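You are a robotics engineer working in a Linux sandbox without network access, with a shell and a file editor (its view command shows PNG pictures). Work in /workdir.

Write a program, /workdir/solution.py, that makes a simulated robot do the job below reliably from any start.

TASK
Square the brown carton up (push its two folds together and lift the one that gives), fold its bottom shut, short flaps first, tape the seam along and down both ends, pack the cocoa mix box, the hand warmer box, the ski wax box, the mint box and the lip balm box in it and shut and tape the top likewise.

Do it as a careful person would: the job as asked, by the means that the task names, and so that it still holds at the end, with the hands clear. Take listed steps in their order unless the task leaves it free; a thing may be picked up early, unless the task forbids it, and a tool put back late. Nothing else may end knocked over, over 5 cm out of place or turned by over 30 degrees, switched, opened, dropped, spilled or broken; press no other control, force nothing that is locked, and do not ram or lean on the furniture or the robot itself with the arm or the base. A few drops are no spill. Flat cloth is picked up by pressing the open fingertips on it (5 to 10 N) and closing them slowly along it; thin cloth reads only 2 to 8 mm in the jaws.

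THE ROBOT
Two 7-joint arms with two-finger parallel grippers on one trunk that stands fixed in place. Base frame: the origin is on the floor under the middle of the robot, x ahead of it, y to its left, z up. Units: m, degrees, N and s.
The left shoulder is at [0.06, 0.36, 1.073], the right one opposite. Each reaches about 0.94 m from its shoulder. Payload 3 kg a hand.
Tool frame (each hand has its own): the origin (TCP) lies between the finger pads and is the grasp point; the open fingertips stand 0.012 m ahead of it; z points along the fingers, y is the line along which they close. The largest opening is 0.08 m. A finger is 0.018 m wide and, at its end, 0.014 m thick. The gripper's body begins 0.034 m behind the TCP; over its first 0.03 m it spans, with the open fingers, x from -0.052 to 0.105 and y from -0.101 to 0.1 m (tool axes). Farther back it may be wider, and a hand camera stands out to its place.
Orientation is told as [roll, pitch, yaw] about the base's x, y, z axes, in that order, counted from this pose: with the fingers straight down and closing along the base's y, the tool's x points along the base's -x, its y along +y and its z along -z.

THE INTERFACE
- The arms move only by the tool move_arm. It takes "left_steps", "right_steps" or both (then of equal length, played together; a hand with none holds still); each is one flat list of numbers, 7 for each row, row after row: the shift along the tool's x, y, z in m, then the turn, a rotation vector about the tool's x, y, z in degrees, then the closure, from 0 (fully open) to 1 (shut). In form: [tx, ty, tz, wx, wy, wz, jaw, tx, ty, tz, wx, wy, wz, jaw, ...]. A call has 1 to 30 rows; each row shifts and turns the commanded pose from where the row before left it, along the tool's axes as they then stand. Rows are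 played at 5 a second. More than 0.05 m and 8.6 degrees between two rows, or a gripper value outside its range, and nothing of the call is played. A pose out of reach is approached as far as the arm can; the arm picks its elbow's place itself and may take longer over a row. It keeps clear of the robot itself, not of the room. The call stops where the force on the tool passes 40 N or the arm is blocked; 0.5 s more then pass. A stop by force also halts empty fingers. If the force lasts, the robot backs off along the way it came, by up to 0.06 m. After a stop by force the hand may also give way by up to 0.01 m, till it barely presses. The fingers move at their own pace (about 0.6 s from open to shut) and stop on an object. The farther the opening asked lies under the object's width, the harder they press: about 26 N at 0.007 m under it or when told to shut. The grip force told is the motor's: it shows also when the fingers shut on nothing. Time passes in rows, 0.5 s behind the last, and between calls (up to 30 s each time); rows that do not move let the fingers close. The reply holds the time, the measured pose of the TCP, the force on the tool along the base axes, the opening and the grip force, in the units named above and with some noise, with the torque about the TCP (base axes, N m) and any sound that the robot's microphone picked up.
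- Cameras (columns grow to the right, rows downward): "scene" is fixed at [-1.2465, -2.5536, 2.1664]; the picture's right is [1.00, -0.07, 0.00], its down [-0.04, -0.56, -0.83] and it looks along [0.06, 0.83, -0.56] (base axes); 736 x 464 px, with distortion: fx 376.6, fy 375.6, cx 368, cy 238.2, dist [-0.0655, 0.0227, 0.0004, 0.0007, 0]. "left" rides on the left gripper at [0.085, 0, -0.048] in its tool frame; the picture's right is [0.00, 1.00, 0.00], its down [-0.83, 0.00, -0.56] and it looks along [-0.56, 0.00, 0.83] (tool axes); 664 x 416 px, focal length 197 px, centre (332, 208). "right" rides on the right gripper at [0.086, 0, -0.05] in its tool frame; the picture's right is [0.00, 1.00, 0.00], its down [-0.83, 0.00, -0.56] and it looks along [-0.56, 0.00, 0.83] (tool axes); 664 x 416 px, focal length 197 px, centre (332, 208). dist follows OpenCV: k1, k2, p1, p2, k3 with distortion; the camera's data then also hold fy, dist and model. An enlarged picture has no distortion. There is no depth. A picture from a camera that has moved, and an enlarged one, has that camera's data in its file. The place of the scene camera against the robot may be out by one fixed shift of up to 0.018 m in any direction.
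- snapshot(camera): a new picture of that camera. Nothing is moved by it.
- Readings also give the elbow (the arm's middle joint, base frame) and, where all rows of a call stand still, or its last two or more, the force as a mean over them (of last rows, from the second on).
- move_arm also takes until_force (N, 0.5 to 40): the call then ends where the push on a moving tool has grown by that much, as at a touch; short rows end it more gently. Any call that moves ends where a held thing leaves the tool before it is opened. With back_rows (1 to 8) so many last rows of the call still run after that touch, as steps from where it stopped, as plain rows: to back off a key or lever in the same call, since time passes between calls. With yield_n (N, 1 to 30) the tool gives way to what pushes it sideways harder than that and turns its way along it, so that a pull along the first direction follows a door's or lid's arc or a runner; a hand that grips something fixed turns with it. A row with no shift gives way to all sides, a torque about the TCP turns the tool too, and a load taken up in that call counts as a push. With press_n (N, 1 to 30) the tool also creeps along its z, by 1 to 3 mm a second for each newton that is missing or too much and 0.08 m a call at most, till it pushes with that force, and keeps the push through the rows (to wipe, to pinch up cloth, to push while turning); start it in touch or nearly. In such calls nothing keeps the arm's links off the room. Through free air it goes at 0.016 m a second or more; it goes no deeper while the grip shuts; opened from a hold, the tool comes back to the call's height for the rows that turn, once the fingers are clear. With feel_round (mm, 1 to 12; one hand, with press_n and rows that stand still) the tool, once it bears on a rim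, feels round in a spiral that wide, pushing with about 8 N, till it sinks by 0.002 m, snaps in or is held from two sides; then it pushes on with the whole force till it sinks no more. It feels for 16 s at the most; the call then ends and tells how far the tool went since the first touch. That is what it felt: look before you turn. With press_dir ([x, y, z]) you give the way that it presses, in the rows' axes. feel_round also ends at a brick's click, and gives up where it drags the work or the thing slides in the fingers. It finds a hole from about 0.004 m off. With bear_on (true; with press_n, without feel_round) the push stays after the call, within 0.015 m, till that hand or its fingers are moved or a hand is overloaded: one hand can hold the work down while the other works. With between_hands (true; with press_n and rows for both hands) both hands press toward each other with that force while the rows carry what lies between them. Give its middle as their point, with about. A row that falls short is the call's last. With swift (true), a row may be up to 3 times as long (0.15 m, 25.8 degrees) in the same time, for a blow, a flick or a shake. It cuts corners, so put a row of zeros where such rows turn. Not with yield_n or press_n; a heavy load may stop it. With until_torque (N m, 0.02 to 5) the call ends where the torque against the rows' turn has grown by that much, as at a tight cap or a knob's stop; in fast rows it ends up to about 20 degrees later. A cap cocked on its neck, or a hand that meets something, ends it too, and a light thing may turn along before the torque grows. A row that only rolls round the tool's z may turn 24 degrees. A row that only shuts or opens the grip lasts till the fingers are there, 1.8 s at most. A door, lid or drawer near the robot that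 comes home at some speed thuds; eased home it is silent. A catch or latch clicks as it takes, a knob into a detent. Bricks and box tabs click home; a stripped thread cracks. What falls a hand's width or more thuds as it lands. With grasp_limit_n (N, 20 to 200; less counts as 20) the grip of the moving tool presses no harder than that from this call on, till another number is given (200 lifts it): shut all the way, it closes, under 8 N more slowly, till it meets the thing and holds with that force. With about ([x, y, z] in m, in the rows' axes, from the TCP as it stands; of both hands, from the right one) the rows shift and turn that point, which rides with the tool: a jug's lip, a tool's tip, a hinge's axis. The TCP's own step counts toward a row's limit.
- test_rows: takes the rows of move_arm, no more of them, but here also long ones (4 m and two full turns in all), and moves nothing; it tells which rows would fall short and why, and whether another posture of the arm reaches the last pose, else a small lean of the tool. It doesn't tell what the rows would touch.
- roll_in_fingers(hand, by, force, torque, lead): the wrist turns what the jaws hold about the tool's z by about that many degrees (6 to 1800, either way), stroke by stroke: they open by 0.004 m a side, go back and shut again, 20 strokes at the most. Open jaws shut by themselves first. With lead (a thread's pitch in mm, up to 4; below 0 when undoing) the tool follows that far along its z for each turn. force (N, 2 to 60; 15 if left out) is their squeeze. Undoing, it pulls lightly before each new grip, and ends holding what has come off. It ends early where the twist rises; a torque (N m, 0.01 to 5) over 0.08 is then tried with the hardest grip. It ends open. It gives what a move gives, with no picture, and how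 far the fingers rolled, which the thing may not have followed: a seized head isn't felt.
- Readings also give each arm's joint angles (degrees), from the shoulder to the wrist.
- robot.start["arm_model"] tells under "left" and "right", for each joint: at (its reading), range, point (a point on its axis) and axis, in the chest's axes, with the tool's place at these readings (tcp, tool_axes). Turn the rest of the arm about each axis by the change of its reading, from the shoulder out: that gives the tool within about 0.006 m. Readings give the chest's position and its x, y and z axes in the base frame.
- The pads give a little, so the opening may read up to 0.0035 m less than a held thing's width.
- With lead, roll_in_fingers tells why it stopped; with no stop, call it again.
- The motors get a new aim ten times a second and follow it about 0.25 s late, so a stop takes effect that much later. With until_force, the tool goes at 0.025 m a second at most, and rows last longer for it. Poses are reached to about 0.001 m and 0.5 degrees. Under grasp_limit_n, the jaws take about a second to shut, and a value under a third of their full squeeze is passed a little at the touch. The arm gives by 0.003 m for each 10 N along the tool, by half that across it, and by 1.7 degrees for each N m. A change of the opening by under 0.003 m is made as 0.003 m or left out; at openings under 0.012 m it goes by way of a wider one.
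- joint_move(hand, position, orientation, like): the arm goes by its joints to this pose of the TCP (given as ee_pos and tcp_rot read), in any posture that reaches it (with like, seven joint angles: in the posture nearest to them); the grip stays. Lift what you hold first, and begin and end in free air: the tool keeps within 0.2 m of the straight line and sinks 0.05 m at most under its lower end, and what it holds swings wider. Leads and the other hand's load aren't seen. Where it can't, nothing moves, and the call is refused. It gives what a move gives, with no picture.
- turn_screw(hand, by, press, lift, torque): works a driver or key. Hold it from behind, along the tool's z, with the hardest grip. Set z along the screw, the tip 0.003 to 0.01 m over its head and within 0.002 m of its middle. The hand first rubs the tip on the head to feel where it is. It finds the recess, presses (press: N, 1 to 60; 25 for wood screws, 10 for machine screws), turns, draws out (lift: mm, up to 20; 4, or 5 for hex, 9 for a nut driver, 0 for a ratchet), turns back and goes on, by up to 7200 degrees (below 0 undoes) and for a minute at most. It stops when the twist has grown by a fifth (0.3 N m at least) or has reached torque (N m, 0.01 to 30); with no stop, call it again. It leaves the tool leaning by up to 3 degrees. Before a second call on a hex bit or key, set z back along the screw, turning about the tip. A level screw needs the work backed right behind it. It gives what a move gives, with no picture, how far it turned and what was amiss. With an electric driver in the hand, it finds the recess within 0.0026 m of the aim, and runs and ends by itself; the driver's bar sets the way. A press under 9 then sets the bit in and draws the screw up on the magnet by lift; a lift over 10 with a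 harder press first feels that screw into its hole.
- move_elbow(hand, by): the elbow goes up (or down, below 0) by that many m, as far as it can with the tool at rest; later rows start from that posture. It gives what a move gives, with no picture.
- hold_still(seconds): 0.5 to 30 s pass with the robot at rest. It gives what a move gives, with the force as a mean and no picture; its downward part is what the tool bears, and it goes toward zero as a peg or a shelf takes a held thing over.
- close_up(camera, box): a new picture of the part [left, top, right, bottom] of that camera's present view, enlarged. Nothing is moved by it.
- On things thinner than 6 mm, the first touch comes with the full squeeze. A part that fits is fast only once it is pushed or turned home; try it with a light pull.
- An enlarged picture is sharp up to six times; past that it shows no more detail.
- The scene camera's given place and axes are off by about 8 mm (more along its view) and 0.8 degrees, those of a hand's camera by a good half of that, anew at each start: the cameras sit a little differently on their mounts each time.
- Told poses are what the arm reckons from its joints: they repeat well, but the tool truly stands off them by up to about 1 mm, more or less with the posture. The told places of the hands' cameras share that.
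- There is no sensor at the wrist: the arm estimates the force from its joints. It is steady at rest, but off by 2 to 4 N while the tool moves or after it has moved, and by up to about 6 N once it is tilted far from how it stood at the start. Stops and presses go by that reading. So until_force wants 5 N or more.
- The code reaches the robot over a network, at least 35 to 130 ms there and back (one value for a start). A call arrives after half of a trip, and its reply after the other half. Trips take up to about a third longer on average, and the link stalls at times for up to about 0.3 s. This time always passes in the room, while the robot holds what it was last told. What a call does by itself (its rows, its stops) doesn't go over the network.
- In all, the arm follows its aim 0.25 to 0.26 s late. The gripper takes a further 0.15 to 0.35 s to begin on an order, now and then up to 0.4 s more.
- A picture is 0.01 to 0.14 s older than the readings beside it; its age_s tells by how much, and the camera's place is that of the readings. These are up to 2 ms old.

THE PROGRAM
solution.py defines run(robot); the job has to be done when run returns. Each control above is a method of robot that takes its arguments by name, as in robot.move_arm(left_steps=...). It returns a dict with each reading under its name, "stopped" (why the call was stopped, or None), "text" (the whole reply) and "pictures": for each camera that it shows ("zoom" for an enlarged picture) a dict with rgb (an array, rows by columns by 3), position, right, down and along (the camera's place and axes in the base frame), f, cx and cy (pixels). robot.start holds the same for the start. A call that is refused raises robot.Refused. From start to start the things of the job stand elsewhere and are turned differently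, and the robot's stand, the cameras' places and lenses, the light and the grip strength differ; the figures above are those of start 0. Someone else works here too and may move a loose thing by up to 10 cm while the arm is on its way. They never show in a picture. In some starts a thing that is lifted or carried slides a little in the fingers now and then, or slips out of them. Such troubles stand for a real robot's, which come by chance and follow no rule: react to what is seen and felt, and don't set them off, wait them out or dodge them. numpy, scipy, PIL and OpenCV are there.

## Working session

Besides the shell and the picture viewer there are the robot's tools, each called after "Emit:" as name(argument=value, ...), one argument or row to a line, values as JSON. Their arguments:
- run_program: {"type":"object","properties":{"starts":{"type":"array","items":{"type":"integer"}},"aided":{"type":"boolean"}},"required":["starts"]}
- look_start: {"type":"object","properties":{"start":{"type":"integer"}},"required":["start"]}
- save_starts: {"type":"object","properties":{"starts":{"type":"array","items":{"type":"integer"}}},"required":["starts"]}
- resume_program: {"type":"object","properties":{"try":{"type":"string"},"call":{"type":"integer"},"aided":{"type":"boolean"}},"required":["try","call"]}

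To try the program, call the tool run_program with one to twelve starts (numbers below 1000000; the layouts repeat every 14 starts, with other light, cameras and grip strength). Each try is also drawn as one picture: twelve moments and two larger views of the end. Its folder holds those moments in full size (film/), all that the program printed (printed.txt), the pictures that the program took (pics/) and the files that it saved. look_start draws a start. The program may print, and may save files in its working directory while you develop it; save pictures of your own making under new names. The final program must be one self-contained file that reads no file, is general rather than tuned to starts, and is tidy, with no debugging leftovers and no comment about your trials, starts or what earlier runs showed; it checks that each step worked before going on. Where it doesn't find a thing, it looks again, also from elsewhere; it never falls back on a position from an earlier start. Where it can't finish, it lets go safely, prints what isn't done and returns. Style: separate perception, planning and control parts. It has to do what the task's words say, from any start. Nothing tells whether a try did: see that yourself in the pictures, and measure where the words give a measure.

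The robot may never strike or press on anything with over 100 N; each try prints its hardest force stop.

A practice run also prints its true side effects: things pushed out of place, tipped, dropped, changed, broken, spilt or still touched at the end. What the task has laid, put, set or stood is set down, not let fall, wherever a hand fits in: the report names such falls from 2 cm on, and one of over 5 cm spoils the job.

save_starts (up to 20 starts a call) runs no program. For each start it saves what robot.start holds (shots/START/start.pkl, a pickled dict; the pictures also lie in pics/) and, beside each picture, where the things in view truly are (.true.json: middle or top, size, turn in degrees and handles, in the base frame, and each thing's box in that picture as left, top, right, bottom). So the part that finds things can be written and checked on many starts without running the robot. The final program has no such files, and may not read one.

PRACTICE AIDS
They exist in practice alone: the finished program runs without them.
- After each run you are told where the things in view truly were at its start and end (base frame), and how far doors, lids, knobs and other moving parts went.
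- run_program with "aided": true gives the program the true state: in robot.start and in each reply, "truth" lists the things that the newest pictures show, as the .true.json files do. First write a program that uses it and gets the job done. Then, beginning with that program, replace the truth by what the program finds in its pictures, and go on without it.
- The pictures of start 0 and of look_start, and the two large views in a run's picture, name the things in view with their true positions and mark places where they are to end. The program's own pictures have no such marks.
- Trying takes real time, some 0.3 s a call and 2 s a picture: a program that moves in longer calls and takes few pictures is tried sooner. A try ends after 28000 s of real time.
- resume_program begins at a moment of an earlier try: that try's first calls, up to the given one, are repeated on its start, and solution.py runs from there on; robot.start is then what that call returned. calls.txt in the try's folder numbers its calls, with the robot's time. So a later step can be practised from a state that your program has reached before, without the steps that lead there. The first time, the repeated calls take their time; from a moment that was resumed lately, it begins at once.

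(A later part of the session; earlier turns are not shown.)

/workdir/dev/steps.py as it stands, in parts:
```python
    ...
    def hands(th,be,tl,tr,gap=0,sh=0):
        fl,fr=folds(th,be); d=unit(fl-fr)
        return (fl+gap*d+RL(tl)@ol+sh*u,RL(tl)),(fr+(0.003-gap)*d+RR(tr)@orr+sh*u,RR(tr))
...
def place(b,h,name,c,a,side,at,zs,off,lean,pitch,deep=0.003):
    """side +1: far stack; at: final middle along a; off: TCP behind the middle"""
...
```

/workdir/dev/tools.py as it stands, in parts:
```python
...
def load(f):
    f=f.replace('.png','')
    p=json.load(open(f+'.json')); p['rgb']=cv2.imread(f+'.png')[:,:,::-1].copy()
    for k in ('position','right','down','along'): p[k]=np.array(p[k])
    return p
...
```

```bash
mkdir -p /workdir/src && cd /workdir/src && cat > 1_geometry.py <<'E'
"""Erects a flat carton, tapes its bottom, packs five boxes in it and tapes its top.

Parts: geometry, the shapes of the things, perception, planning, control, and the job that
ties them together. Units are metres, degrees, newtons and seconds.
"""

from dataclasses import dataclass, field, replace
from functools import lru_cache
from itertools import product

import cv2
import numpy as np
from scipy.spatial.transform import Rotation


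# ======================================================================================
# Geometry
# ======================================================================================

X, Y, Z = np.eye(3)
DOWN = np.diag([-1.0, 1.0, -1.0])  # a tool with its fingers down, closing along y
SIDE = {"left": 1, "right": -1}
CUBE = np.array(list(product((-0.5, 0.5), repeat=3)))


class Trouble(Exception):
    """A step did not go as planned."""


def sin(angle):
    return np.sin(np.radians(angle))


def cos(angle):
    return np.cos(np.radians(angle))


def unit(vector):
    return vector / np.linalg.norm(vector)


def bearing(vector):
    return np.degrees(np.arctan2(vector[1], vector[0]))


def nearest(angle, centre, period=360):
    """The angle that equals the given one but for whole periods and lies nearest centre."""
    return centre + (angle - centre + period / 2) % period - period / 2


def turn(vector):
    """The matrix of a rotation vector."""
    return cv2.Rodrigues(np.radians(np.asarray(vector, float)))[0]


def turn_vector(matrix):
    return Rotation.from_matrix(matrix).as_rotvec(degrees=True)


def tool(yaw=0.0, pitch=0.0, roll=0.0):
    """A hand's orientation. With a positive pitch its camera sinks and its fingers lead."""
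    return turn(yaw * Z) @ turn(-pitch * Y) @ turn(roll * X) @ DOWN


def swing_and_twist(orientation):
    """A hand's orientation as a tilt from straight down and a turn about its fingers."""
    axis = np.cross(-Z, orientation[:, 2])
    length = np.linalg.norm(axis)
    swing = axis / max(length, 1e-9) * bearing((-orientation[2, 2], length))
    return swing, bearing((turn(-swing) @ orientation @ DOWN)[:, 0])


class Pose:
    """A place p and an orientation R; for a hand also the gap of its jaws (None: as it is)."""

    def __init__(self, p=(0, 0, 0), R=np.eye(3), gap=None):
        self.p, self.R, self.gap = np.array(p, float), R, gap

    def __matmul__(self, other):
        if isinstance(other, Pose):
            return Pose(self.p + self.R @ other.p, self.R @ other.R, other.gap)
        return self.p + np.asarray(other) @ self.R.T

    def __add__(self, shift):
        return Pose(self.p + shift, self.R, self.gap)

    @property
    def yaw(self):
        return bearing(self.R[:, 0])

    def inverse(self):
        return Pose(-self.p @ self.R, self.R.T)

    def with_gap(self, gap):
        return Pose(self.p, self.R, gap)

    def toward(self, goal, share):
        return Pose(self.p + share * (goal.p - self.p),
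                    self.R @ turn(share * turn_vector(self.R.T @ goal.R)),
                    self.gap if goal.gap is None else goal.gap)

    def apart(self, other):
        """The distance and the angle to another pose."""
        return np.linalg.norm(other.p - self.p), np.linalg.norm(turn_vector(self.R.T @ other.R))


def level(x=0.0, y=0.0, z=0.0, yaw=0.0):
    return Pose((x, y, z), turn(yaw * Z))


class Block:
    """A cuboid, given by the pose of its middle and its size."""

    def __init__(self, pose, size):
        self.pose, self.size = pose, np.array(size, float)

    @classmethod
    def spanning(cls, *ranges):
        return cls(Pose(np.mean(ranges, axis=1)), np.ptp(ranges, axis=1))

    def placed(self, frame):
        return Block(frame @ self.pose, self.size)

    def corners(self):
        return self.pose @ (CUBE * self.size)

    def surface(self, spacing=0.008):
        axes = [np.linspace(-0.5, 0.5, int(np.ceil(s / spacing)) + 1) for s in self.size]
        grid = np.stack(np.meshgrid(*axes), axis=-1).reshape(-1, 3)
        return self.pose @ (grid[np.abs(grid).max(axis=1) > 0.499] * self.size)

    def distance(self, points):
        """From each point to the block; negative inside it."""
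        beyond = np.abs((points - self.pose.p) @ self.pose.R) - self.size / 2
        return np.linalg.norm(np.maximum(beyond, 0), axis=1) + np.minimum(beyond.max(axis=1), 0)


def clearance(points, blocks):
    return min((block.distance(points).min() for block in blocks), default=np.inf)


E
cat > 2_shapes.py <<'E'
# ======================================================================================
# Shapes: the hand and the things of the job
# ======================================================================================

FULL_GAP = 0.08
TIP = 0.012  # the fingertips stand this far ahead of the TCP
FINGER_HALF = 0.009

CARD = 0.004
INNER_LENGTH, INNER_WIDTH = 0.2195, 0.1505
LONG_HINGE, SHORT_HINGE = 0.0505, 0.047  # from the carton's middle, along its tube
FLAP = 0.076
FLAT_SKEW = 88.0
LEFT, RIGHT, FAR, NEAR = range(4)  # the flaps of the upper end of a standing carton
LONG_FLAPS, SHORT_FLAPS = [LEFT, RIGHT], [FAR, NEAR]

GOODS = {  # in packing order
    "cocoa mix box": ("blue", (0.105, 0.052, 0.036)),
    "hand warmer box": ("orange", (0.100, 0.052, 0.036)),
    "ski wax box": ("yellow", (0.095, 0.045, 0.028)),
    "mint box": ("green", (0.080, 0.046, 0.024)),
    "lip balm box": ("red", (0.075, 0.040, 0.022)),
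}

GUN_AXIS_HEIGHT = 0.029  # of the gun's middle plane when it lies on the table
ROLL_CENTRE, ROLL_RADIUS, ROLL_WIDTH = np.array([-0.106, 0.0595, 0]), 0.0535, 0.048
HANDLE = Block.spanning((-0.295, -0.163), (0.0215, 0.0435), (-0.015, 0.015))
GUN_HEAD = Block.spanning((-0.165, 0.012), (-0.012, 0.113), (-0.029, 0.029))


def finger_points(gap):
    """Points along the edges of both fingers, in the tool frame."""
    points = []
    for back in np.linspace(0, 0.046, 13):
        thickness = np.interp(back, [0.015, 0.032], [0.0145, 0.0265])
        half = FINGER_HALF + back / 30
        points += [(x * half, y * (gap / 2 + outer), TIP - back)
                   for x, y, outer in product((-1, 1), (-1, 1), (0, thickness))]
    return np.array(points)


@lru_cache(maxsize=None)
def palm_points():
    """Points on the hand's body, rear block, camera and wrist, in the tool frame."""
    blocks = [(Block.spanning((-0.02, 0.02), (-0.102, 0.102), (-0.1, -0.034)), 0.011),
              (Block.spanning((-0.055, -0.02), (-0.016, 0.016), (-0.083, -0.047)), 0.012),
              (Block(Pose((0.0935, 0, -0.0688), turn(-25 * Y)), (0.028, 0.044, 0.025)), 0.012),
              (Block.spanning((0.02, 0.08), (-0.016, 0.016), (-0.09, -0.064)), 0.016),
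              (Block.spanning((-0.05, 0.05), (-0.055, 0.055), (-0.26, -0.11)), 0.04)]
    return np.vstack([block.surface(spacing) for block, spacing in blocks])


def hand_points(pose):
    return pose @ np.vstack([finger_points(pose.gap), palm_points()])


@dataclass(frozen=True)
class Box:
    """One of the goods. Its pose is that of its middle, with x along its length."""
    name: str
    pose: Pose

    @property
    def size(self):
        return np.array(GOODS[self.name][1])

    def blocks(self):
        return [Block(self.pose, self.size)]

    def parts(self):
        return [(GOODS[self.name][0], self.blocks()[0].corners())]


@dataclass(frozen=True)
class Gun:
    """The tape gun. Its pose is that of its roller, with x pointing away from the handle."""
    pose: Pose
    name = "tape gun"

    def blocks(self):
        return [HANDLE.placed(self.pose), GUN_HEAD.placed(self.pose)]

    def parts(self):
        roll = [ROLL_CENTRE + (ROLL_RADIUS * cos(a), ROLL_RADIUS * sin(a), z * ROLL_WIDTH)
                for a in range(0, 360, 12) for z in (-0.5, 0.5)]
        return [("roll", self.pose @ roll), ("red", self.pose @ HANDLE.corners())]


@dataclass(frozen=True)
class Carton:
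    """The carton. Its pose lies on the table under its middle, x pointing off the robot.

    It is "flat", "lying" on a short wall with its tube along x, or "standing" with its long
    walls along x. Flaps are 0 in line with their wall and 90 when shut; the first four are
    those of the upper (or farther) end.
    """
    pose: Pose
    stance: str
    skew: float = 0.0
    flaps: np.ndarray = field(default_factory=lambda: np.zeros(8))
    name = "carton"

    def _panels(self):
        """The long walls, the short walls and the flaps, about the middle."""
        leaning = turn(self.skew * X) @ Z
        long, short, tube = {"flat": (Y, leaning, X), "lying": (leaning, Y, X),
                             "standing": (X, turn(self.skew * Z) @ Y, Z)}[self.stance]
        pairs = ((long, INNER_LENGTH, short, INNER_WIDTH, LONG_HINGE),
                 (short, INNER_WIDTH, long, INNER_LENGTH, SHORT_HINGE))
        walls, flaps = [], [None] * 8
        for index, (pair, side) in enumerate(product(pairs, (1, -1))):
            run, length, other, spacing, hinge = pair
            out = side * unit(other - run * (other @ run))
            middle = side * other * spacing / 2 + out * CARD / 2
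            walls.append(Block(Pose(middle, np.column_stack([run, out, tube])),
                               (length, CARD, 2 * hinge)))
            for number, end in ((index, tube), (index + 4, -tube)):
                along = end * cos(self.flaps[number]) - out * sin(self.flaps[number])
                axes = np.column_stack([run, np.cross(along, run), along])
                flaps[number] = Block(Pose(middle + end * hinge + along * FLAP / 2, axes),
                                      (length - CARD, CARD, FLAP))
        return walls + flaps

    @property
    def middle(self):
        return self.pose + Z * -min(p.corners()[:, 2].min() for p in self._panels())

    def blocks(self):
        panels = self._panels()
        middle = self.pose + Z * -min(p.corners()[:, 2].min() for p in panels)
        return [panel.placed(middle) for panel in panels]

    def parts(self):
        return [("brown", block.corners()) for block in self.blocks()]

    def bent(self, numbers, angles):
        flaps = self.flaps.copy()
        flaps[numbers] = angles
        return replace(self, flaps=flaps)


@dataclass
class Scene:
    """What is known of the table and of the things on it."""
    table: float
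    carton: Carton
    gun: Gun
    loose: dict  # the boxes on the table, by name
    packed: dict = field(default_factory=dict)

    def blocks(self, without=()):
        things = [self.carton, self.gun, *self.loose.values(), *self.packed.values()]
        return [b for thing in things if thing.name not in without for b in thing.blocks()]


E
cat > 4_planning.py <<'E'
# ======================================================================================
# Planning: paths are lists of hand poses, by hand
# ======================================================================================

SHOULDER = np.array([0.06, 0.36, 1.073])
WORK_PLACE = (0.66, -0.06)  # where both arms can work on the carton
WORK_YAW = -15.0
WORK_AREA = ((0.555, 0.92), (-0.5, 0.42))  # x and y within which boxes may be laid
SPREAD = -68.0  # about where the long flaps stay once they have been spread

# Two stacks of boxes, askew so that the fingers find room: middle and yaw in the carton.
FAR_STACK, NEAR_STACK = (0.046, -0.014, 22.0), (-0.051, 0.016, 202.0)
STACKS = dict(zip(GOODS, (FAR_STACK, FAR_STACK, NEAR_STACK, NEAR_STACK, NEAR_STACK)))
PICK_PLAY, RELEASE_PLAY = 0.022, 0.008  # of the jaws round a box
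GRASP_DEPTH = 0.004  # of the TCP under a box's top


def placed(frame, paths):
    return {hand: [frame @ pose for pose in path] for hand, path in paths.items()}


def part(paths, start, stop=None):
    return {hand: path[start:stop] for hand, path in paths.items()}


def work_pose(table):
    return level(*WORK_PLACE, table, WORK_YAW)


# ---- Reach and ways through free air ----

def wrist_twist(hand, orientation):
    """The twist of an orientation, within the turn that this hand's last joint has."""
    return nearest(swing_and_twist(orientation)[1], -45 * SIDE[hand])


def in_reach(hand, pose):
    fingers = pose.R[:, 2]
    arm = pose.p - 0.207 * fingers - SHOULDER * (1, SIDE[hand], 1)
    along = arm @ fingers
    stretch = np.hypot(along, np.linalg.norm(arm - along * fingers) - 0.088)
    last_joint = SIDE[hand] * (wrist_twist(hand, pose.R) - bearing(arm))
    return stretch < 0.70 and -203 < last_joint < 110 and fingers @ unit(arm * (1, 1, 0)) > -0.6


def transit(scene, starts, twists, goals, load=None):
    """Up, across and down again, as low as is safe. A load is given in the tool frame."""
    ends = {hand: (swing_and_twist(starts[hand].R)[0], swing_and_twist(goal.R)[0],
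                   twists[hand], wrist_twist(hand, goal.R)) for hand, goal in goals.items()}
    count = 1 + int(max(max(starts[hand].apart(goals[hand])[0] / 0.035,
                            np.hypot(np.linalg.norm(s1 - s0), t1 - t0) / 7)
                        for hand, (s0, s1, t0, t1) in ends.items()))
    blocks = scene.blocks(without=[load.name] if load else [])
    carried = [block.surface(0.02) for block in load.blocks()] if load else []
    paths = {}
    for hand, (s0, s1, t0, t1) in ends.items():
        start, goal = starts[hand], goals[hand]
        gap = start.gap if goal.gap is None else goal.gap
        way = [Pose(start.p + k * (goal.p - start.p),
                    turn(s0 + k * (s1 - s0)) @ tool(t0 + k * (t1 - t0)), gap)
               for k in np.linspace(0, 1, count + 1)]
        clouds = [np.vstack([hand_points(pose), *(pose @ c for c in carried)]) for pose in way]
        for floor in scene.table + np.arange(0.075, 0.3, 0.025):
            lifts = [max(floor - cloud[:, 2].min(), 0) * Z for cloud in clouds]
            if clearance(np.vstack([c + up for c, up in zip(clouds, lifts)]), blocks) > 0.025:
                break
        way = [pose + up for pose, up in zip(way, lifts)]
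        paths[hand] = [way[0].with_gap(None), *way[1:], goal]
    return paths


def parked(hand, table):
    return Pose((0.56, WORK_PLACE[1] + 0.34 * SIDE[hand], table + 0.34), tool(), FULL_GAP)


def carton_viewpoints(carton):
    """Both hands above the carton, one to each side of it."""
    frame = level(*carton.pose.p, WORK_YAW / 2)
    return {hand: frame @ Pose((0.02, 0.17 * side, 0.36), tool(0, -15, -12 * side), FULL_GAP)
            for hand, side in SIDE.items()}


def viewpoint_over(point, height):
    """The nearer hand, and a pose from which it looks down on a point."""
    hand = "left" if point[1] > WORK_PLACE[1] else "right"
    return hand, Pose((np.clip(point[0], 0.55, 0.74), point[1], height), tool(), FULL_GAP)


# ---- Squaring the carton up and turning it over ----

def squaring_start(carton):
    """The fingers come down beside both folds; the right ones then push the carton home."""
    left = Pose((0, 0.198, 0.014), tool(-90), 0.04)
    right = Pose((0, -0.203, 0.015), turn(20 * X) @ tool(-90), 0.04)
    return placed(carton.pose, {"left": [left + 0.08 * Z, left, left],
                                "right": [right + 0.08 * Z, right, right + 0.03 * Y]})


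def squaring(carton, left, right):
    """From the hands' poses at the folds: lift the right fold and fold past square; then
    ease back to square; then leave."""
    left, right = carton.pose.inverse() @ left, carton.pose.inverse() @ right
    hinge = np.array([0, left.p[1] - 0.234, 0.003])

    def folds(opening, lift, left_tilt, right_tilt, play, shift):
        at_left = hinge + 0.222 * (Y * cos(lift) + Z * sin(lift)) + shift * Y
        at_right = hinge + 0.151 * (Z * sin(opening - lift) - Y * cos(opening - lift)) + shift * Y
        across = unit(at_left - at_right)
        return (Pose(at_left + play * across, turn(-left_tilt * X)),
                Pose(at_right + (0.003 - play) * across, turn(right_tilt * X)))

    def follow(keys):
        keys = np.array(keys)
        steps = [folds(*(a + (b - a) * k / 4)) for a, b in zip(keys, keys[1:]) for k in range(1, 5)]
        return {"left": [fold @ hold_left for fold, _ in steps],
                "right": [fold @ hold_right for _, fold in steps]}

    hold_left = folds(2, 0, 0, 20, 0, 0)[0].inverse() @ left.with_gap(None)
    hold_right = folds(2, 0, 0, 20, 0.003, 0)[1].inverse() @ right.with_gap(None)
    over = follow([(2, 0, 0, 20, 0, 0), (2, 0, 0, 20, -0.005, 0), (15, 0, 0, 20, -0.006, 0),
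                   (30, 0, 0, 20, -0.006, 0), (50, 0, 0, 15, -0.004, 0), (70, 14, 15, 20, 0, 0),
                   (90, 25, 28, 22, 0, 0), (120, 40, 35, 25, 0, 0), (133, 48, 42, 32, 0, 0)])
    back = follow([(133, 48, 42, 32, 0, 0), (133, 48, 42, 32, 0, 0.06), (120, 52, 32, 36, 0, 0.06),
                   (105, 58, 14, 42, 0, 0.06), (92, 66, 0, 48, 0, 0.06), (84, 74, 0, 54, 0, 0.06)])
    left, right = back["left"][-1], back["right"][-1]
    back["left"] += [left] * 8
    back["right"] += [right + -0.002 * k * Y for k in range(1, 9)]
    leave = {"left": [left + 0.04 * Y, left + 0.08 * Y],
             "right": [right + (0, -0.04, 0.02), right + (0, -0.07, 0.12)]}
    squared = Carton(carton.pose + carton.pose.R @ Y * (hinge[1] - 0.0155), "lying")
    return [placed(carton.pose, paths) for paths in (over, back, leave)], squared


def wall_grip(frame, spot, roll, slant, reach):
    """Both hands' fingertips on the long walls, each at reach from the carton's middle."""
    up = turn(roll * Y) @ Z
    poses = {}
    for hand, side in SIDE.items():
        fingers = -side * Y * cos(slant) - up * sin(slant)
        back = up * cos(slant) - side * Y * sin(slant)
        axes = np.column_stack([back, np.cross(fingers, back), fingers])
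        out = reach + TIP * cos(slant) + FINGER_HALF * sin(slant)
        poses[hand] = frame @ Pose(np.add(spot, side * out * Y), axes, 0.06)
    return poses


def turning_over(carton, table):
    """Grip the carton by its long walls, tip it a quarter turn away from the robot and set
    it down at the work place. Gives the stages with their step lengths, and the result."""
    flaps, bottom_shut = carton.flaps, carton.flaps.max() > 45
    if carton.stance == "standing":
        result = Carton(work_pose(table) @ Pose(0.015 * X), "lying", 0, flaps)
        spot, roll, slants = (-0.035, 0, 0.012), -45, (8, 8)
    else:
        result = Carton(work_pose(table), "standing", 0, np.roll(flaps, 4))
        spot, roll, slants = (((-0.033, 0, 0.04), -85, (8, 15)) if bottom_shut
                              else ((0, 0, 0.055), -85, (5, 8)))
    touch = INNER_WIDTH / 2 + CARD
    squeeze = touch - 0.0095
    start = upright = carton.middle
    if carton.stance == "lying":
        upright = replace(carton, skew=0).middle
        upright += upright.R @ Y * INNER_LENGTH / 2 * sin(carton.skew)
        start = start @ Pose(R=turn(carton.skew * X))
    high, end = table + 0.19, result.middle
    raised, over = (pose + (high - pose.p[2]) * Z for pose in (upright, end))
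    end = end @ Pose(0.001 * Z, turn(90 * Y))

    def grips(frames, reach, shares):
        poses = [wall_grip(frame, spot, roll, np.interp(share, (0, 1), slants), reach)
                 for frame, share in zip(frames, shares)]
        return {hand: [pose[hand] for pose in poses] for hand in SIDE}

    shares = np.linspace(0, 1, 11)
    swing = [raised.toward(over, k) @ Pose(R=turn(90 * k * Y)) for k in shares]
    stages = [(grips([start + 0.03 * Z], touch + 0.055, [0]), 0.02),
              (grips([start], touch + 0.015, [0]), 0.012),
              (grips([start], touch, [0]), 0.005),
              (grips([start], squeeze, [0]), 0.002),
              (grips([upright], squeeze, [0]), 0.004),
              (grips(swing, squeeze, shares), 0.015),
              (grips([end], squeeze, [1]), 0.008),
              (grips([end], touch + 0.02, [1]), 0.004),
              (grips([end + 0.05 * Z], touch + 0.07, [1]), 0.02)]
    return stages, result


# ---- Folding the flaps of the upper end ----

def long_hinge(side):
    return np.array([0, side * (INNER_WIDTH + CARD) / 2, LONG_HINGE]), -side * Y


def short_hinge(side):
    return np.array([side * (INNER_LENGTH + CARD) / 2, 0, SHORT_HINGE]), -side * X


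def on_flap(hinge, angle, radius, orientation, gap, face=1, finger=0):
    """The pose in which the fingers (or just one, by its side) bear on a flap at a radius
    from its hinge: on its outer face, or with face -1 on its inner one."""
    point, inward = hinge
    along = Z * cos(angle) + inward * sin(angle)
    normal = face * (Z * sin(angle) - inward * cos(angle))
    points = finger_points(gap)
    if finger:
        points = points[points[:, 1] * finger > 0]
    tip = points[points[:, 2] > TIP - 1e-4].mean(axis=0)
    points = (points - tip) @ orientation.T
    sunk = (points[radius + points @ along < FLAP] @ normal).min()
    return Pose(point + radius * along + (CARD / 2 - sunk) * normal - orientation @ tip,
                orientation, gap)


def spreading(carton):
    """Each hand straddles a long flap and bends it outward, to make room for the hands."""
    keys = [(0, 30, 0.055), (-15, 30, 0.055), (-30, 30, 0.055), (-45, 25, 0.052), (-60, 20, 0.05),
            (-75, 10, 0.045), (-90, 0, 0.04), (-105, 0, 0.04), (-120, 0, 0.04), (-130, 0, 0.04)]
    paths = {}
    for (hand, side), now in zip(SIDE.items(), carton.flaps[LONG_FLAPS]):
        def at(angle, lean, radius):
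            return on_flap(long_hinge(side), angle, radius, tool(roll=-side * lean), FULL_GAP,
                           face=-1, finger=-side)
        way = [at(*key) for key in keys]
        entry = way[0] + -side * (0.008 + FLAP * sin(max(now, 0))) * Y
        paths[hand] = [entry + (0, 0.02 * side, 0.08), entry + 0.05 * Z, entry, *way,
                       way[-1] + 0.12 * Z]
    return placed(carton.middle, paths)


def folding_short(carton):
    """The left hand folds the near short flap and the right hand the far one."""
    keys = [(0, 0.055), (15, 0.055), (30, 0.055), (45, 0.052), (60, 0.048), (75, 0.04),
            (90, 0.036), (108, 0.036)]
    paths = {}
    for hand, end, pitch, now in (("left", -1, 30, carton.flaps[NEAR]),
                                  ("right", 1, 0, carton.flaps[FAR])):
        way = [on_flap(short_hinge(end), angle, radius, tool(pitch=pitch), 0.02)
               for angle, radius in keys]
        entry = way[0] + end * (0.012 - FLAP * sin(min(now, 0))) * X
        paths[hand] = [entry + 0.07 * Z, entry, *way, way[-1] + 0.1 * Z]
    return placed(carton.middle, paths)


def holding_short(carton):
    """The right hand's open fingers hold both short flaps down: over, down, and away."""
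    down = Pose((0, -0.02, SHORT_HINGE + CARD / 2 + TIP - 0.004),
                turn(8 * X) @ tool(90), FULL_GAP)
    way = [down + 0.075 * Z, down, down + (0, -0.01, 0.085), down + (0, -0.15, 0.1)]
    return placed(carton.middle, {"right": way})


def folding_long(carton, hand):
    """Shut fingers come under a spread long flap, fold it and press it down; then away."""
    side = SIDE[hand]
    keys = np.array([(-90, 48, 0.064), (-60, 55, 0.06), (-15, 55, 0.06), (45, 55, 0.049),
                     (75, 60, 0.044), (100, 60, 0.042)])
    first = np.clip(carton.flaps[LEFT if side > 0 else RIGHT] - 8, -88, -15)
    way = [on_flap(long_hinge(side), angle, np.interp(angle, keys[:, 0], keys[:, 2]),
                   tool(roll=-side * np.interp(angle, keys[:, 0], keys[:, 1])), 0.0)
           for angle in np.linspace(first, 100, 14)]
    entry = way[0] + 0.035 * side * Y
    path = [entry + (0, 0.02 * side, 0.07), entry, *way, way[-1] + (0, 0.04 * side, 0.06)]
    return placed(carton.middle, {hand: path})


def holding_seam(carton):
    """The left hand's two fingers shut both long flaps at the seam's near end."""
    top = np.array([-0.075, 0, LONG_HINGE + CARD / 2 + TIP * cos(40) + FINGER_HALF * sin(40)])
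    keys = ((0.1, 0.08), (0.045, 0.08), (0.03, 0.07), (0.015, 0.06), (0.005, 0.055),
            (-0.008, 0.055))
    way = [Pose(top + height * Z, tool(pitch=40), gap) for height, gap in keys]
    return placed(carton.middle, {"left": way})


def holding_beside_seam(carton):
    """From there the left hand goes over to holding the carton beside the seam; then away."""
    start = carton.middle.inverse() @ holding_seam(carton)["left"][-1]
    down = on_flap(long_hinge(1), 90, 0.022, tool(roll=-55), 0.0)
    way = [start + (-0.01, 0, 0.05), (start + (0, 0.12, 0.06)).with_gap(0.0),
           down + (0, 0.05, 0.04), down + 0.015 * Z, down + -0.006 * Z, down + (0, 0.03, 0.08)]
    return placed(carton.middle, {"left": way})


# ---- Taping ----

def gun_grasp(gun):
    """On the handle, just behind the roll, on which the hand's body comes to rest."""
    return gun.pose @ Pose((-0.178, HANDLE.pose.p[1], -0.012), tool(pitch=10), 0.048)


def taping(carton):
    """Poses of the gun, by stage, each with its step length.

    A key is the roller's distance beyond an end of the seam, its height over the seam and
    the gun's slope. The tape starts low on the far wall and is cut low on the near one.
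    """
    middle = carton.middle

    def way(end, keys, aside=0.0):
        corner = np.array([end * (INNER_LENGTH / 2 + CARD), aside, LONG_HINGE + CARD / 2 + 0.0035])
        return [middle @ Pose(corner + (along, 0, height), turn(slope * Y) @ turn(90 * X))
                for along, height, slope in keys]

    return {
        "ready": (way(1, [(0.035, 0.1, 100)], aside=-0.25), 0.03),
        "over": (way(1, [(0.035, 0.08, 100)]), 0.03),
        "behind": (way(1, [(0.035, -0.05, 100)]), 0.012),
        "stick": (way(1, [(0.007, -0.05, 100)]), 0.003),
        "far end": (way(1, [(0.007, 0, 100), (0.006, 0.008, 97), (0, 0.014, 92),
                            (-0.008, 0.016, 85), (-0.015, 0.014, 80), (-0.02, 0.01, 75),
                            (-0.03, 0.008, 75), (-0.09, 0.008, 75)]), 0.005),
        "seam": (way(-1, [(0.06, 0.008, 65), (0.01, 0.008, 52)]), 0.008),
        "near end": (way(-1, [(0, 0.009, 48), (-0.006, 0.008, 44), (-0.01, 0.003, 40),
                              (-0.01, -0.004, 36), (-0.007, -0.012, 33), (-0.006, -0.02, 30),
                              (-0.006, -0.05, 30)]), 0.005),
        "cut": (way(-1, [(-0.006, -0.05, 46), (-0.006, -0.05, 52)]), 0.005),
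        "off": (way(-1, [(-0.05, -0.05, 52), (-0.05, 0.08, 52)]), 0.012),
        "away": (way(-1, [(-0.05, 0.13, 52)], aside=-0.25), 0.03),
    }


# ---- Packing ----

def slot(scene, name):
    """Where the middle of a box's underside is to go; x points to the nearer end wall."""
    x, y, yaw = STACKS[name]
    floor = scene.carton.pose @ level(x, y, 2 * CARD - 0.001, yaw)
    stack = [box for box in scene.packed.values() if STACKS[box.name] == STACKS[name]]
    if not stack:
        return floor
    return Pose(stack[-1].pose @ (stack[-1].size[2] / 2 * Z), floor.R)


def setting_down(scene, held):
    """The best pose in which to let go of a box held at a pose in the tool frame, with how
    far it would then still be above its slot.

    The hand is wider than the carton and stops at its rim. A box that has to go deeper is
    therefore tilted, so that one end touches down, and settles about that edge.
    """
    target = slot(scene, held.name)
    length, width, height = held.size
    panels = scene.carton.blocks()
    walls = panels[:4] + [panels[4 + number] for number in SHORT_FLAPS]
    others = [b for box in scene.packed.values() for b in box.blocks()]
    other_stack = [b for b in others if b.distance(target.p[None] - 0.002 * Z)[0] > 0.012]
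    skin = held.blocks()[0].surface(0.012)
    options = []
    for pitch in (10, 5, 15, 0, 20):
        box = Pose(R=tool(pitch=pitch)) @ held.pose
        end = -1 if box.R[2, 0] > 0 else 1
        edge = box @ (end * length / 2, 0, -height / 2)
        pose = target @ Pose(end * length / 2 * X - edge, tool(pitch=pitch), width + RELEASE_PLAY)
        if clearance(pose @ skin, walls + other_stack) < 0.001:
            continue
        cloud = hand_points(pose)
        for short in np.arange(-0.002, 0.045, 0.002):
            way = np.vstack([cloud + (short + up) * Z for up in (0, 0.025, 0.05)])
            if clearance(way, walls + others) > 0.004:
                tilt = np.degrees(np.arcsin(abs(box.R[2, 0])))
                options.append((short + tilt * 4e-5, pose + short * Z, short))
                break
    if not options:
        raise Trouble(f"there is no way to lower the {held.name} into the carton")
    return min(options, key=lambda option: option[0])[1:]


def useful_grips(scene, name):
    """Poses of the hand on a box in which it can be set down in its slot, best first."""
    length, width, height = GOODS[name][1]
    choices = [(0, -lean) for lean in (0, -10, 10, -20)]
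    choices += [(length / 2 - 0.016, -lean) for lean in (0, 8, 16, 24, 32, 40)]
    ranked = []
    for offset, pitch in choices:
        grip = Pose((offset, 0, height / 2 - GRASP_DEPTH), tool(pitch=pitch), width + PICK_PLAY)
        try:
            short = setting_down(scene, Box(name, grip.inverse()))[1]
        except Trouble:
            continue
        if short < 0.012:
            ranked.append((short + 5e-5 * abs(pitch) + 0.02 * offset, grip))
    return [grip for _, grip in sorted(ranked, key=lambda entry: entry[0])]


def is_free(scene, box, hand, pose, blocks, margin):
    """Whether a hand can come straight down to a pose at a box, and stays over the work."""
    if not all(in_reach(hand, pose + up * Z) for up in (0, 0.16)):
        return False
    cloud = hand_points(pose)
    farthest = max(WORK_AREA[0][1], box.blocks()[0].corners()[:, 0].max() + 0.015)
    return (cloud[:, 2].min() > scene.table + 0.002
            and (cloud[:, 0] - 0.25 * (cloud[:, 2] - scene.table)).max() < farthest
            and all(clearance(cloud + up * Z, blocks) > margin for up in (0, 0.03, 0.06, 0.1)))


def hand_for(box):
    return "left" if box.pose.p[1] > WORK_PLACE[1] else "right"


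def grasping(scene, box, grips, margin=0.004):
    """The best free grasp of a box, as the hand's pose and the box turned to suit it."""
    blocks = scene.blocks(without=[box.name])
    for grip, half_turn in product(grips, (0, 180)):
        pose = box.pose @ level(yaw=half_turn)
        if is_free(scene, box, hand_for(box), pose @ grip, blocks, margin):
            return pose @ grip, replace(box, pose=pose)
    return None


# ---- Sliding a box to where it is out of the way and can be grasped ----

def fingers_on(scene, box, goal, blocks):
    """A hand's poses with its fingertips on a box, where that lies and at a goal."""
    length, width, height = box.size
    for pitch, yaw in product((0, 15, 30, 40), (90, 270, 60, 120, 240, 300, 0, 180, 30, 150, 210, 330)):
        span = min(length / max(abs(sin(yaw)), 1e-3), width / max(abs(cos(yaw)), 1e-3))
        grip = Pose((height / 2 + TIP * cos(pitch) + FINGER_HALF * sin(pitch)) * Z,
                    tool(yaw, pitch), max(span - 0.048, 0.0))
        grip += np.multiply(grip.p - grip @ (FINGER_HALF * (pitch > 0), 0, TIP), (1, 1, 0))
        way = [box.pose.toward(goal, share) @ grip for share in (0, 0.5, 1)]
        twists = [wrist_twist(hand_for(box), pose.R) for pose in way]
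        if np.ptp(twists) < 100 and all(is_free(scene, box, hand_for(box), pose, blocks, 0.008)
                                        for pose in way):
            return way[0], way[-1]
    return None


def sliding(scene, box, is_good):
    """The shortest free slide of a box to a place that is good, or None."""
    blocks = scene.blocks(without=[box.name])
    skin = Block(Pose(), box.size).surface(0.012)
    room = min(clearance(box.pose @ skin, blocks) - 0.001, 0.008)
    shifts = np.arange(-0.24, 0.25, 0.02)
    moves = sorted(product(shifts, shifts, (0, 30, -30, 60, -60, 90)),
                   key=lambda move: np.hypot(move[0], move[1]) + 0.0008 * abs(move[2]))
    (near, far), (right, left) = WORK_AREA
    for x, y, yaw in moves:
        goal = (box.pose @ level(yaw=yaw)) + (x, y, 0)
        points = goal @ skin
        (x0, y0, _), (x1, y1, _) = points.min(axis=0), points.max(axis=0)
        if x0 < near or x1 > far or y0 < right or y1 > left or clearance(points, blocks) < 0.012:
            continue
        way = [box.pose.toward(goal, share) @ skin for share in np.linspace(0, 1, 12)]
        if clearance(np.vstack(way), blocks) > room and is_good(replace(box, pose=goal)):
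            poses = fingers_on(scene, box, goal, blocks)
            if poses:
                return poses
    return None


def packing_scene(scene, name):
    """The scene as it will be when a box's turn to be packed has come."""
    carton = Carton(work_pose(scene.table), "standing").bent([4, 5, 6, 7], 90)
    future = Scene(scene.table, carton.bent(LONG_FLAPS, SPREAD), scene.gun, dict(scene.loose))
    for earlier in list(GOODS)[:list(GOODS).index(name)]:
        box = future.loose.pop(earlier)
        future.packed[earlier] = replace(box, pose=slot(future, earlier) + box.size[2] / 2 * Z)
    return future


def needed_room(scene):
    """Points just over the table that the hands and the carton will pass through."""
    fingers = [hand_points(pose) for path in squaring_start(scene.carton).values()
               for pose in path[1:]]
    footprint = Block(work_pose(scene.table), (0.3, 0.2, 0.02)).surface(0.015)
    points = np.vstack([*fingers, footprint])
    return points[points[:, 2] < scene.table + 0.06]


E
cat > 5_control.py <<'E'
# ======================================================================================
# Control
# ======================================================================================

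class Slipped(Trouble):
    """A held thing has left the fingers."""


class Arms:
    """Plays paths of hand poses on the robot and keeps its latest readings."""

    MAX_ROWS = 30

    def __init__(self, robot):
        self.robot = robot
        self.reading = dict(robot.start)
        self.aim = {hand: self.pose(hand) for hand in SIDE}  # the commanded poses
        self.heard = ""

    def pose(self, hand):
        angles = Rotation.from_euler("xyz", self.reading[hand + "_tcp_rot"], degrees=True)
        return Pose(self.reading[hand + "_ee_pos"], angles.as_matrix() @ DOWN,
                    min(self.reading[hand + "_grip_width"], FULL_GAP))

    def twist(self, hand):
        """The hand's twist, counted through whole turns as its last joint has made them."""
        last_joint = self.reading[hand + "_joint angles"][6]
        return nearest(swing_and_twist(self.pose(hand).R)[1], SIDE[hand] * last_joint)

    def force(self, hand):
        return np.array(self.reading[hand + "_force"])

    def resync(self, hand):
        self.aim[hand] = self.pose(hand).with_gap(self.aim[hand].gap)

    def note(self, reply):
        self.reading.update(reply)
        self.heard += "".join(line for line in reply["text"].splitlines() if "heard" in line)
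        return reply

    def wait(self, seconds):
        self.note(self.robot.hold_still(seconds=seconds))

    def move(self, paths, step=0.008, swing=5.0, **options):
        """Follows paths in rows of at most this step and swing. Tells if a touch ended it,
        where until_force asks for one; any other stop is a Trouble."""
        rows, aims = self._rows(paths, step, swing)
        for first in range(0, len(aims), self.MAX_ROWS):
            last = min(first + self.MAX_ROWS, len(aims))
            steps = {hand + "_steps": np.ravel(rows[hand][first:last]).tolist() for hand in paths}
            reply = self.note(self.robot.move_arm(**steps, **options))
            self.aim.update(aims[last - 1])
            short = [hand for hand in paths if f"{hand} hand out of reach" in reply["text"]]
            missed = [hand for hand in short if self.pose(hand).apart(self.aim[hand])[0] > 0.012]
            for hand in paths if reply["stopped"] else short:
                self.resync(hand)
            if reply["stopped"]:
                if "as much as was asked" in reply["stopped"]:
                    return True
                raise Trouble(reply["stopped"])
            if missed:
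                raise Trouble(f"the {missed[0]} arm cannot reach a pose")
        return False

    def grip(self, hand, gap, **options):
        self.move({hand: [self.aim[hand].with_gap(gap)]}, **options)

    def _rows(self, paths, step, swing):
        """The rows for move_arm by hand, and the commanded poses after each row."""
        rows, aims = {hand: [] for hand in paths}, []
        now = {hand: self.aim[hand] for hand in paths}
        for leg in zip(*paths.values()):
            starts, goals = now, dict(zip(paths, leg))
            count = max(np.divide(starts[hand].apart(goal), (step, swing)).max()
                        for hand, goal in goals.items())
            count = max(int(np.ceil(count - 1e-6)), 1)
            for share in np.arange(1, count + 1) / count:
                after = {hand: starts[hand].toward(goal, share) for hand, goal in goals.items()}
                for hand, pose in after.items():
                    change = now[hand].inverse() @ pose
                    rows[hand].append([*change.p, *turn_vector(change.R), 1 - pose.gap / FULL_GAP])
                aims.append(after)
                now = after
        return rows, aims


E
```

```text
(no output)
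```

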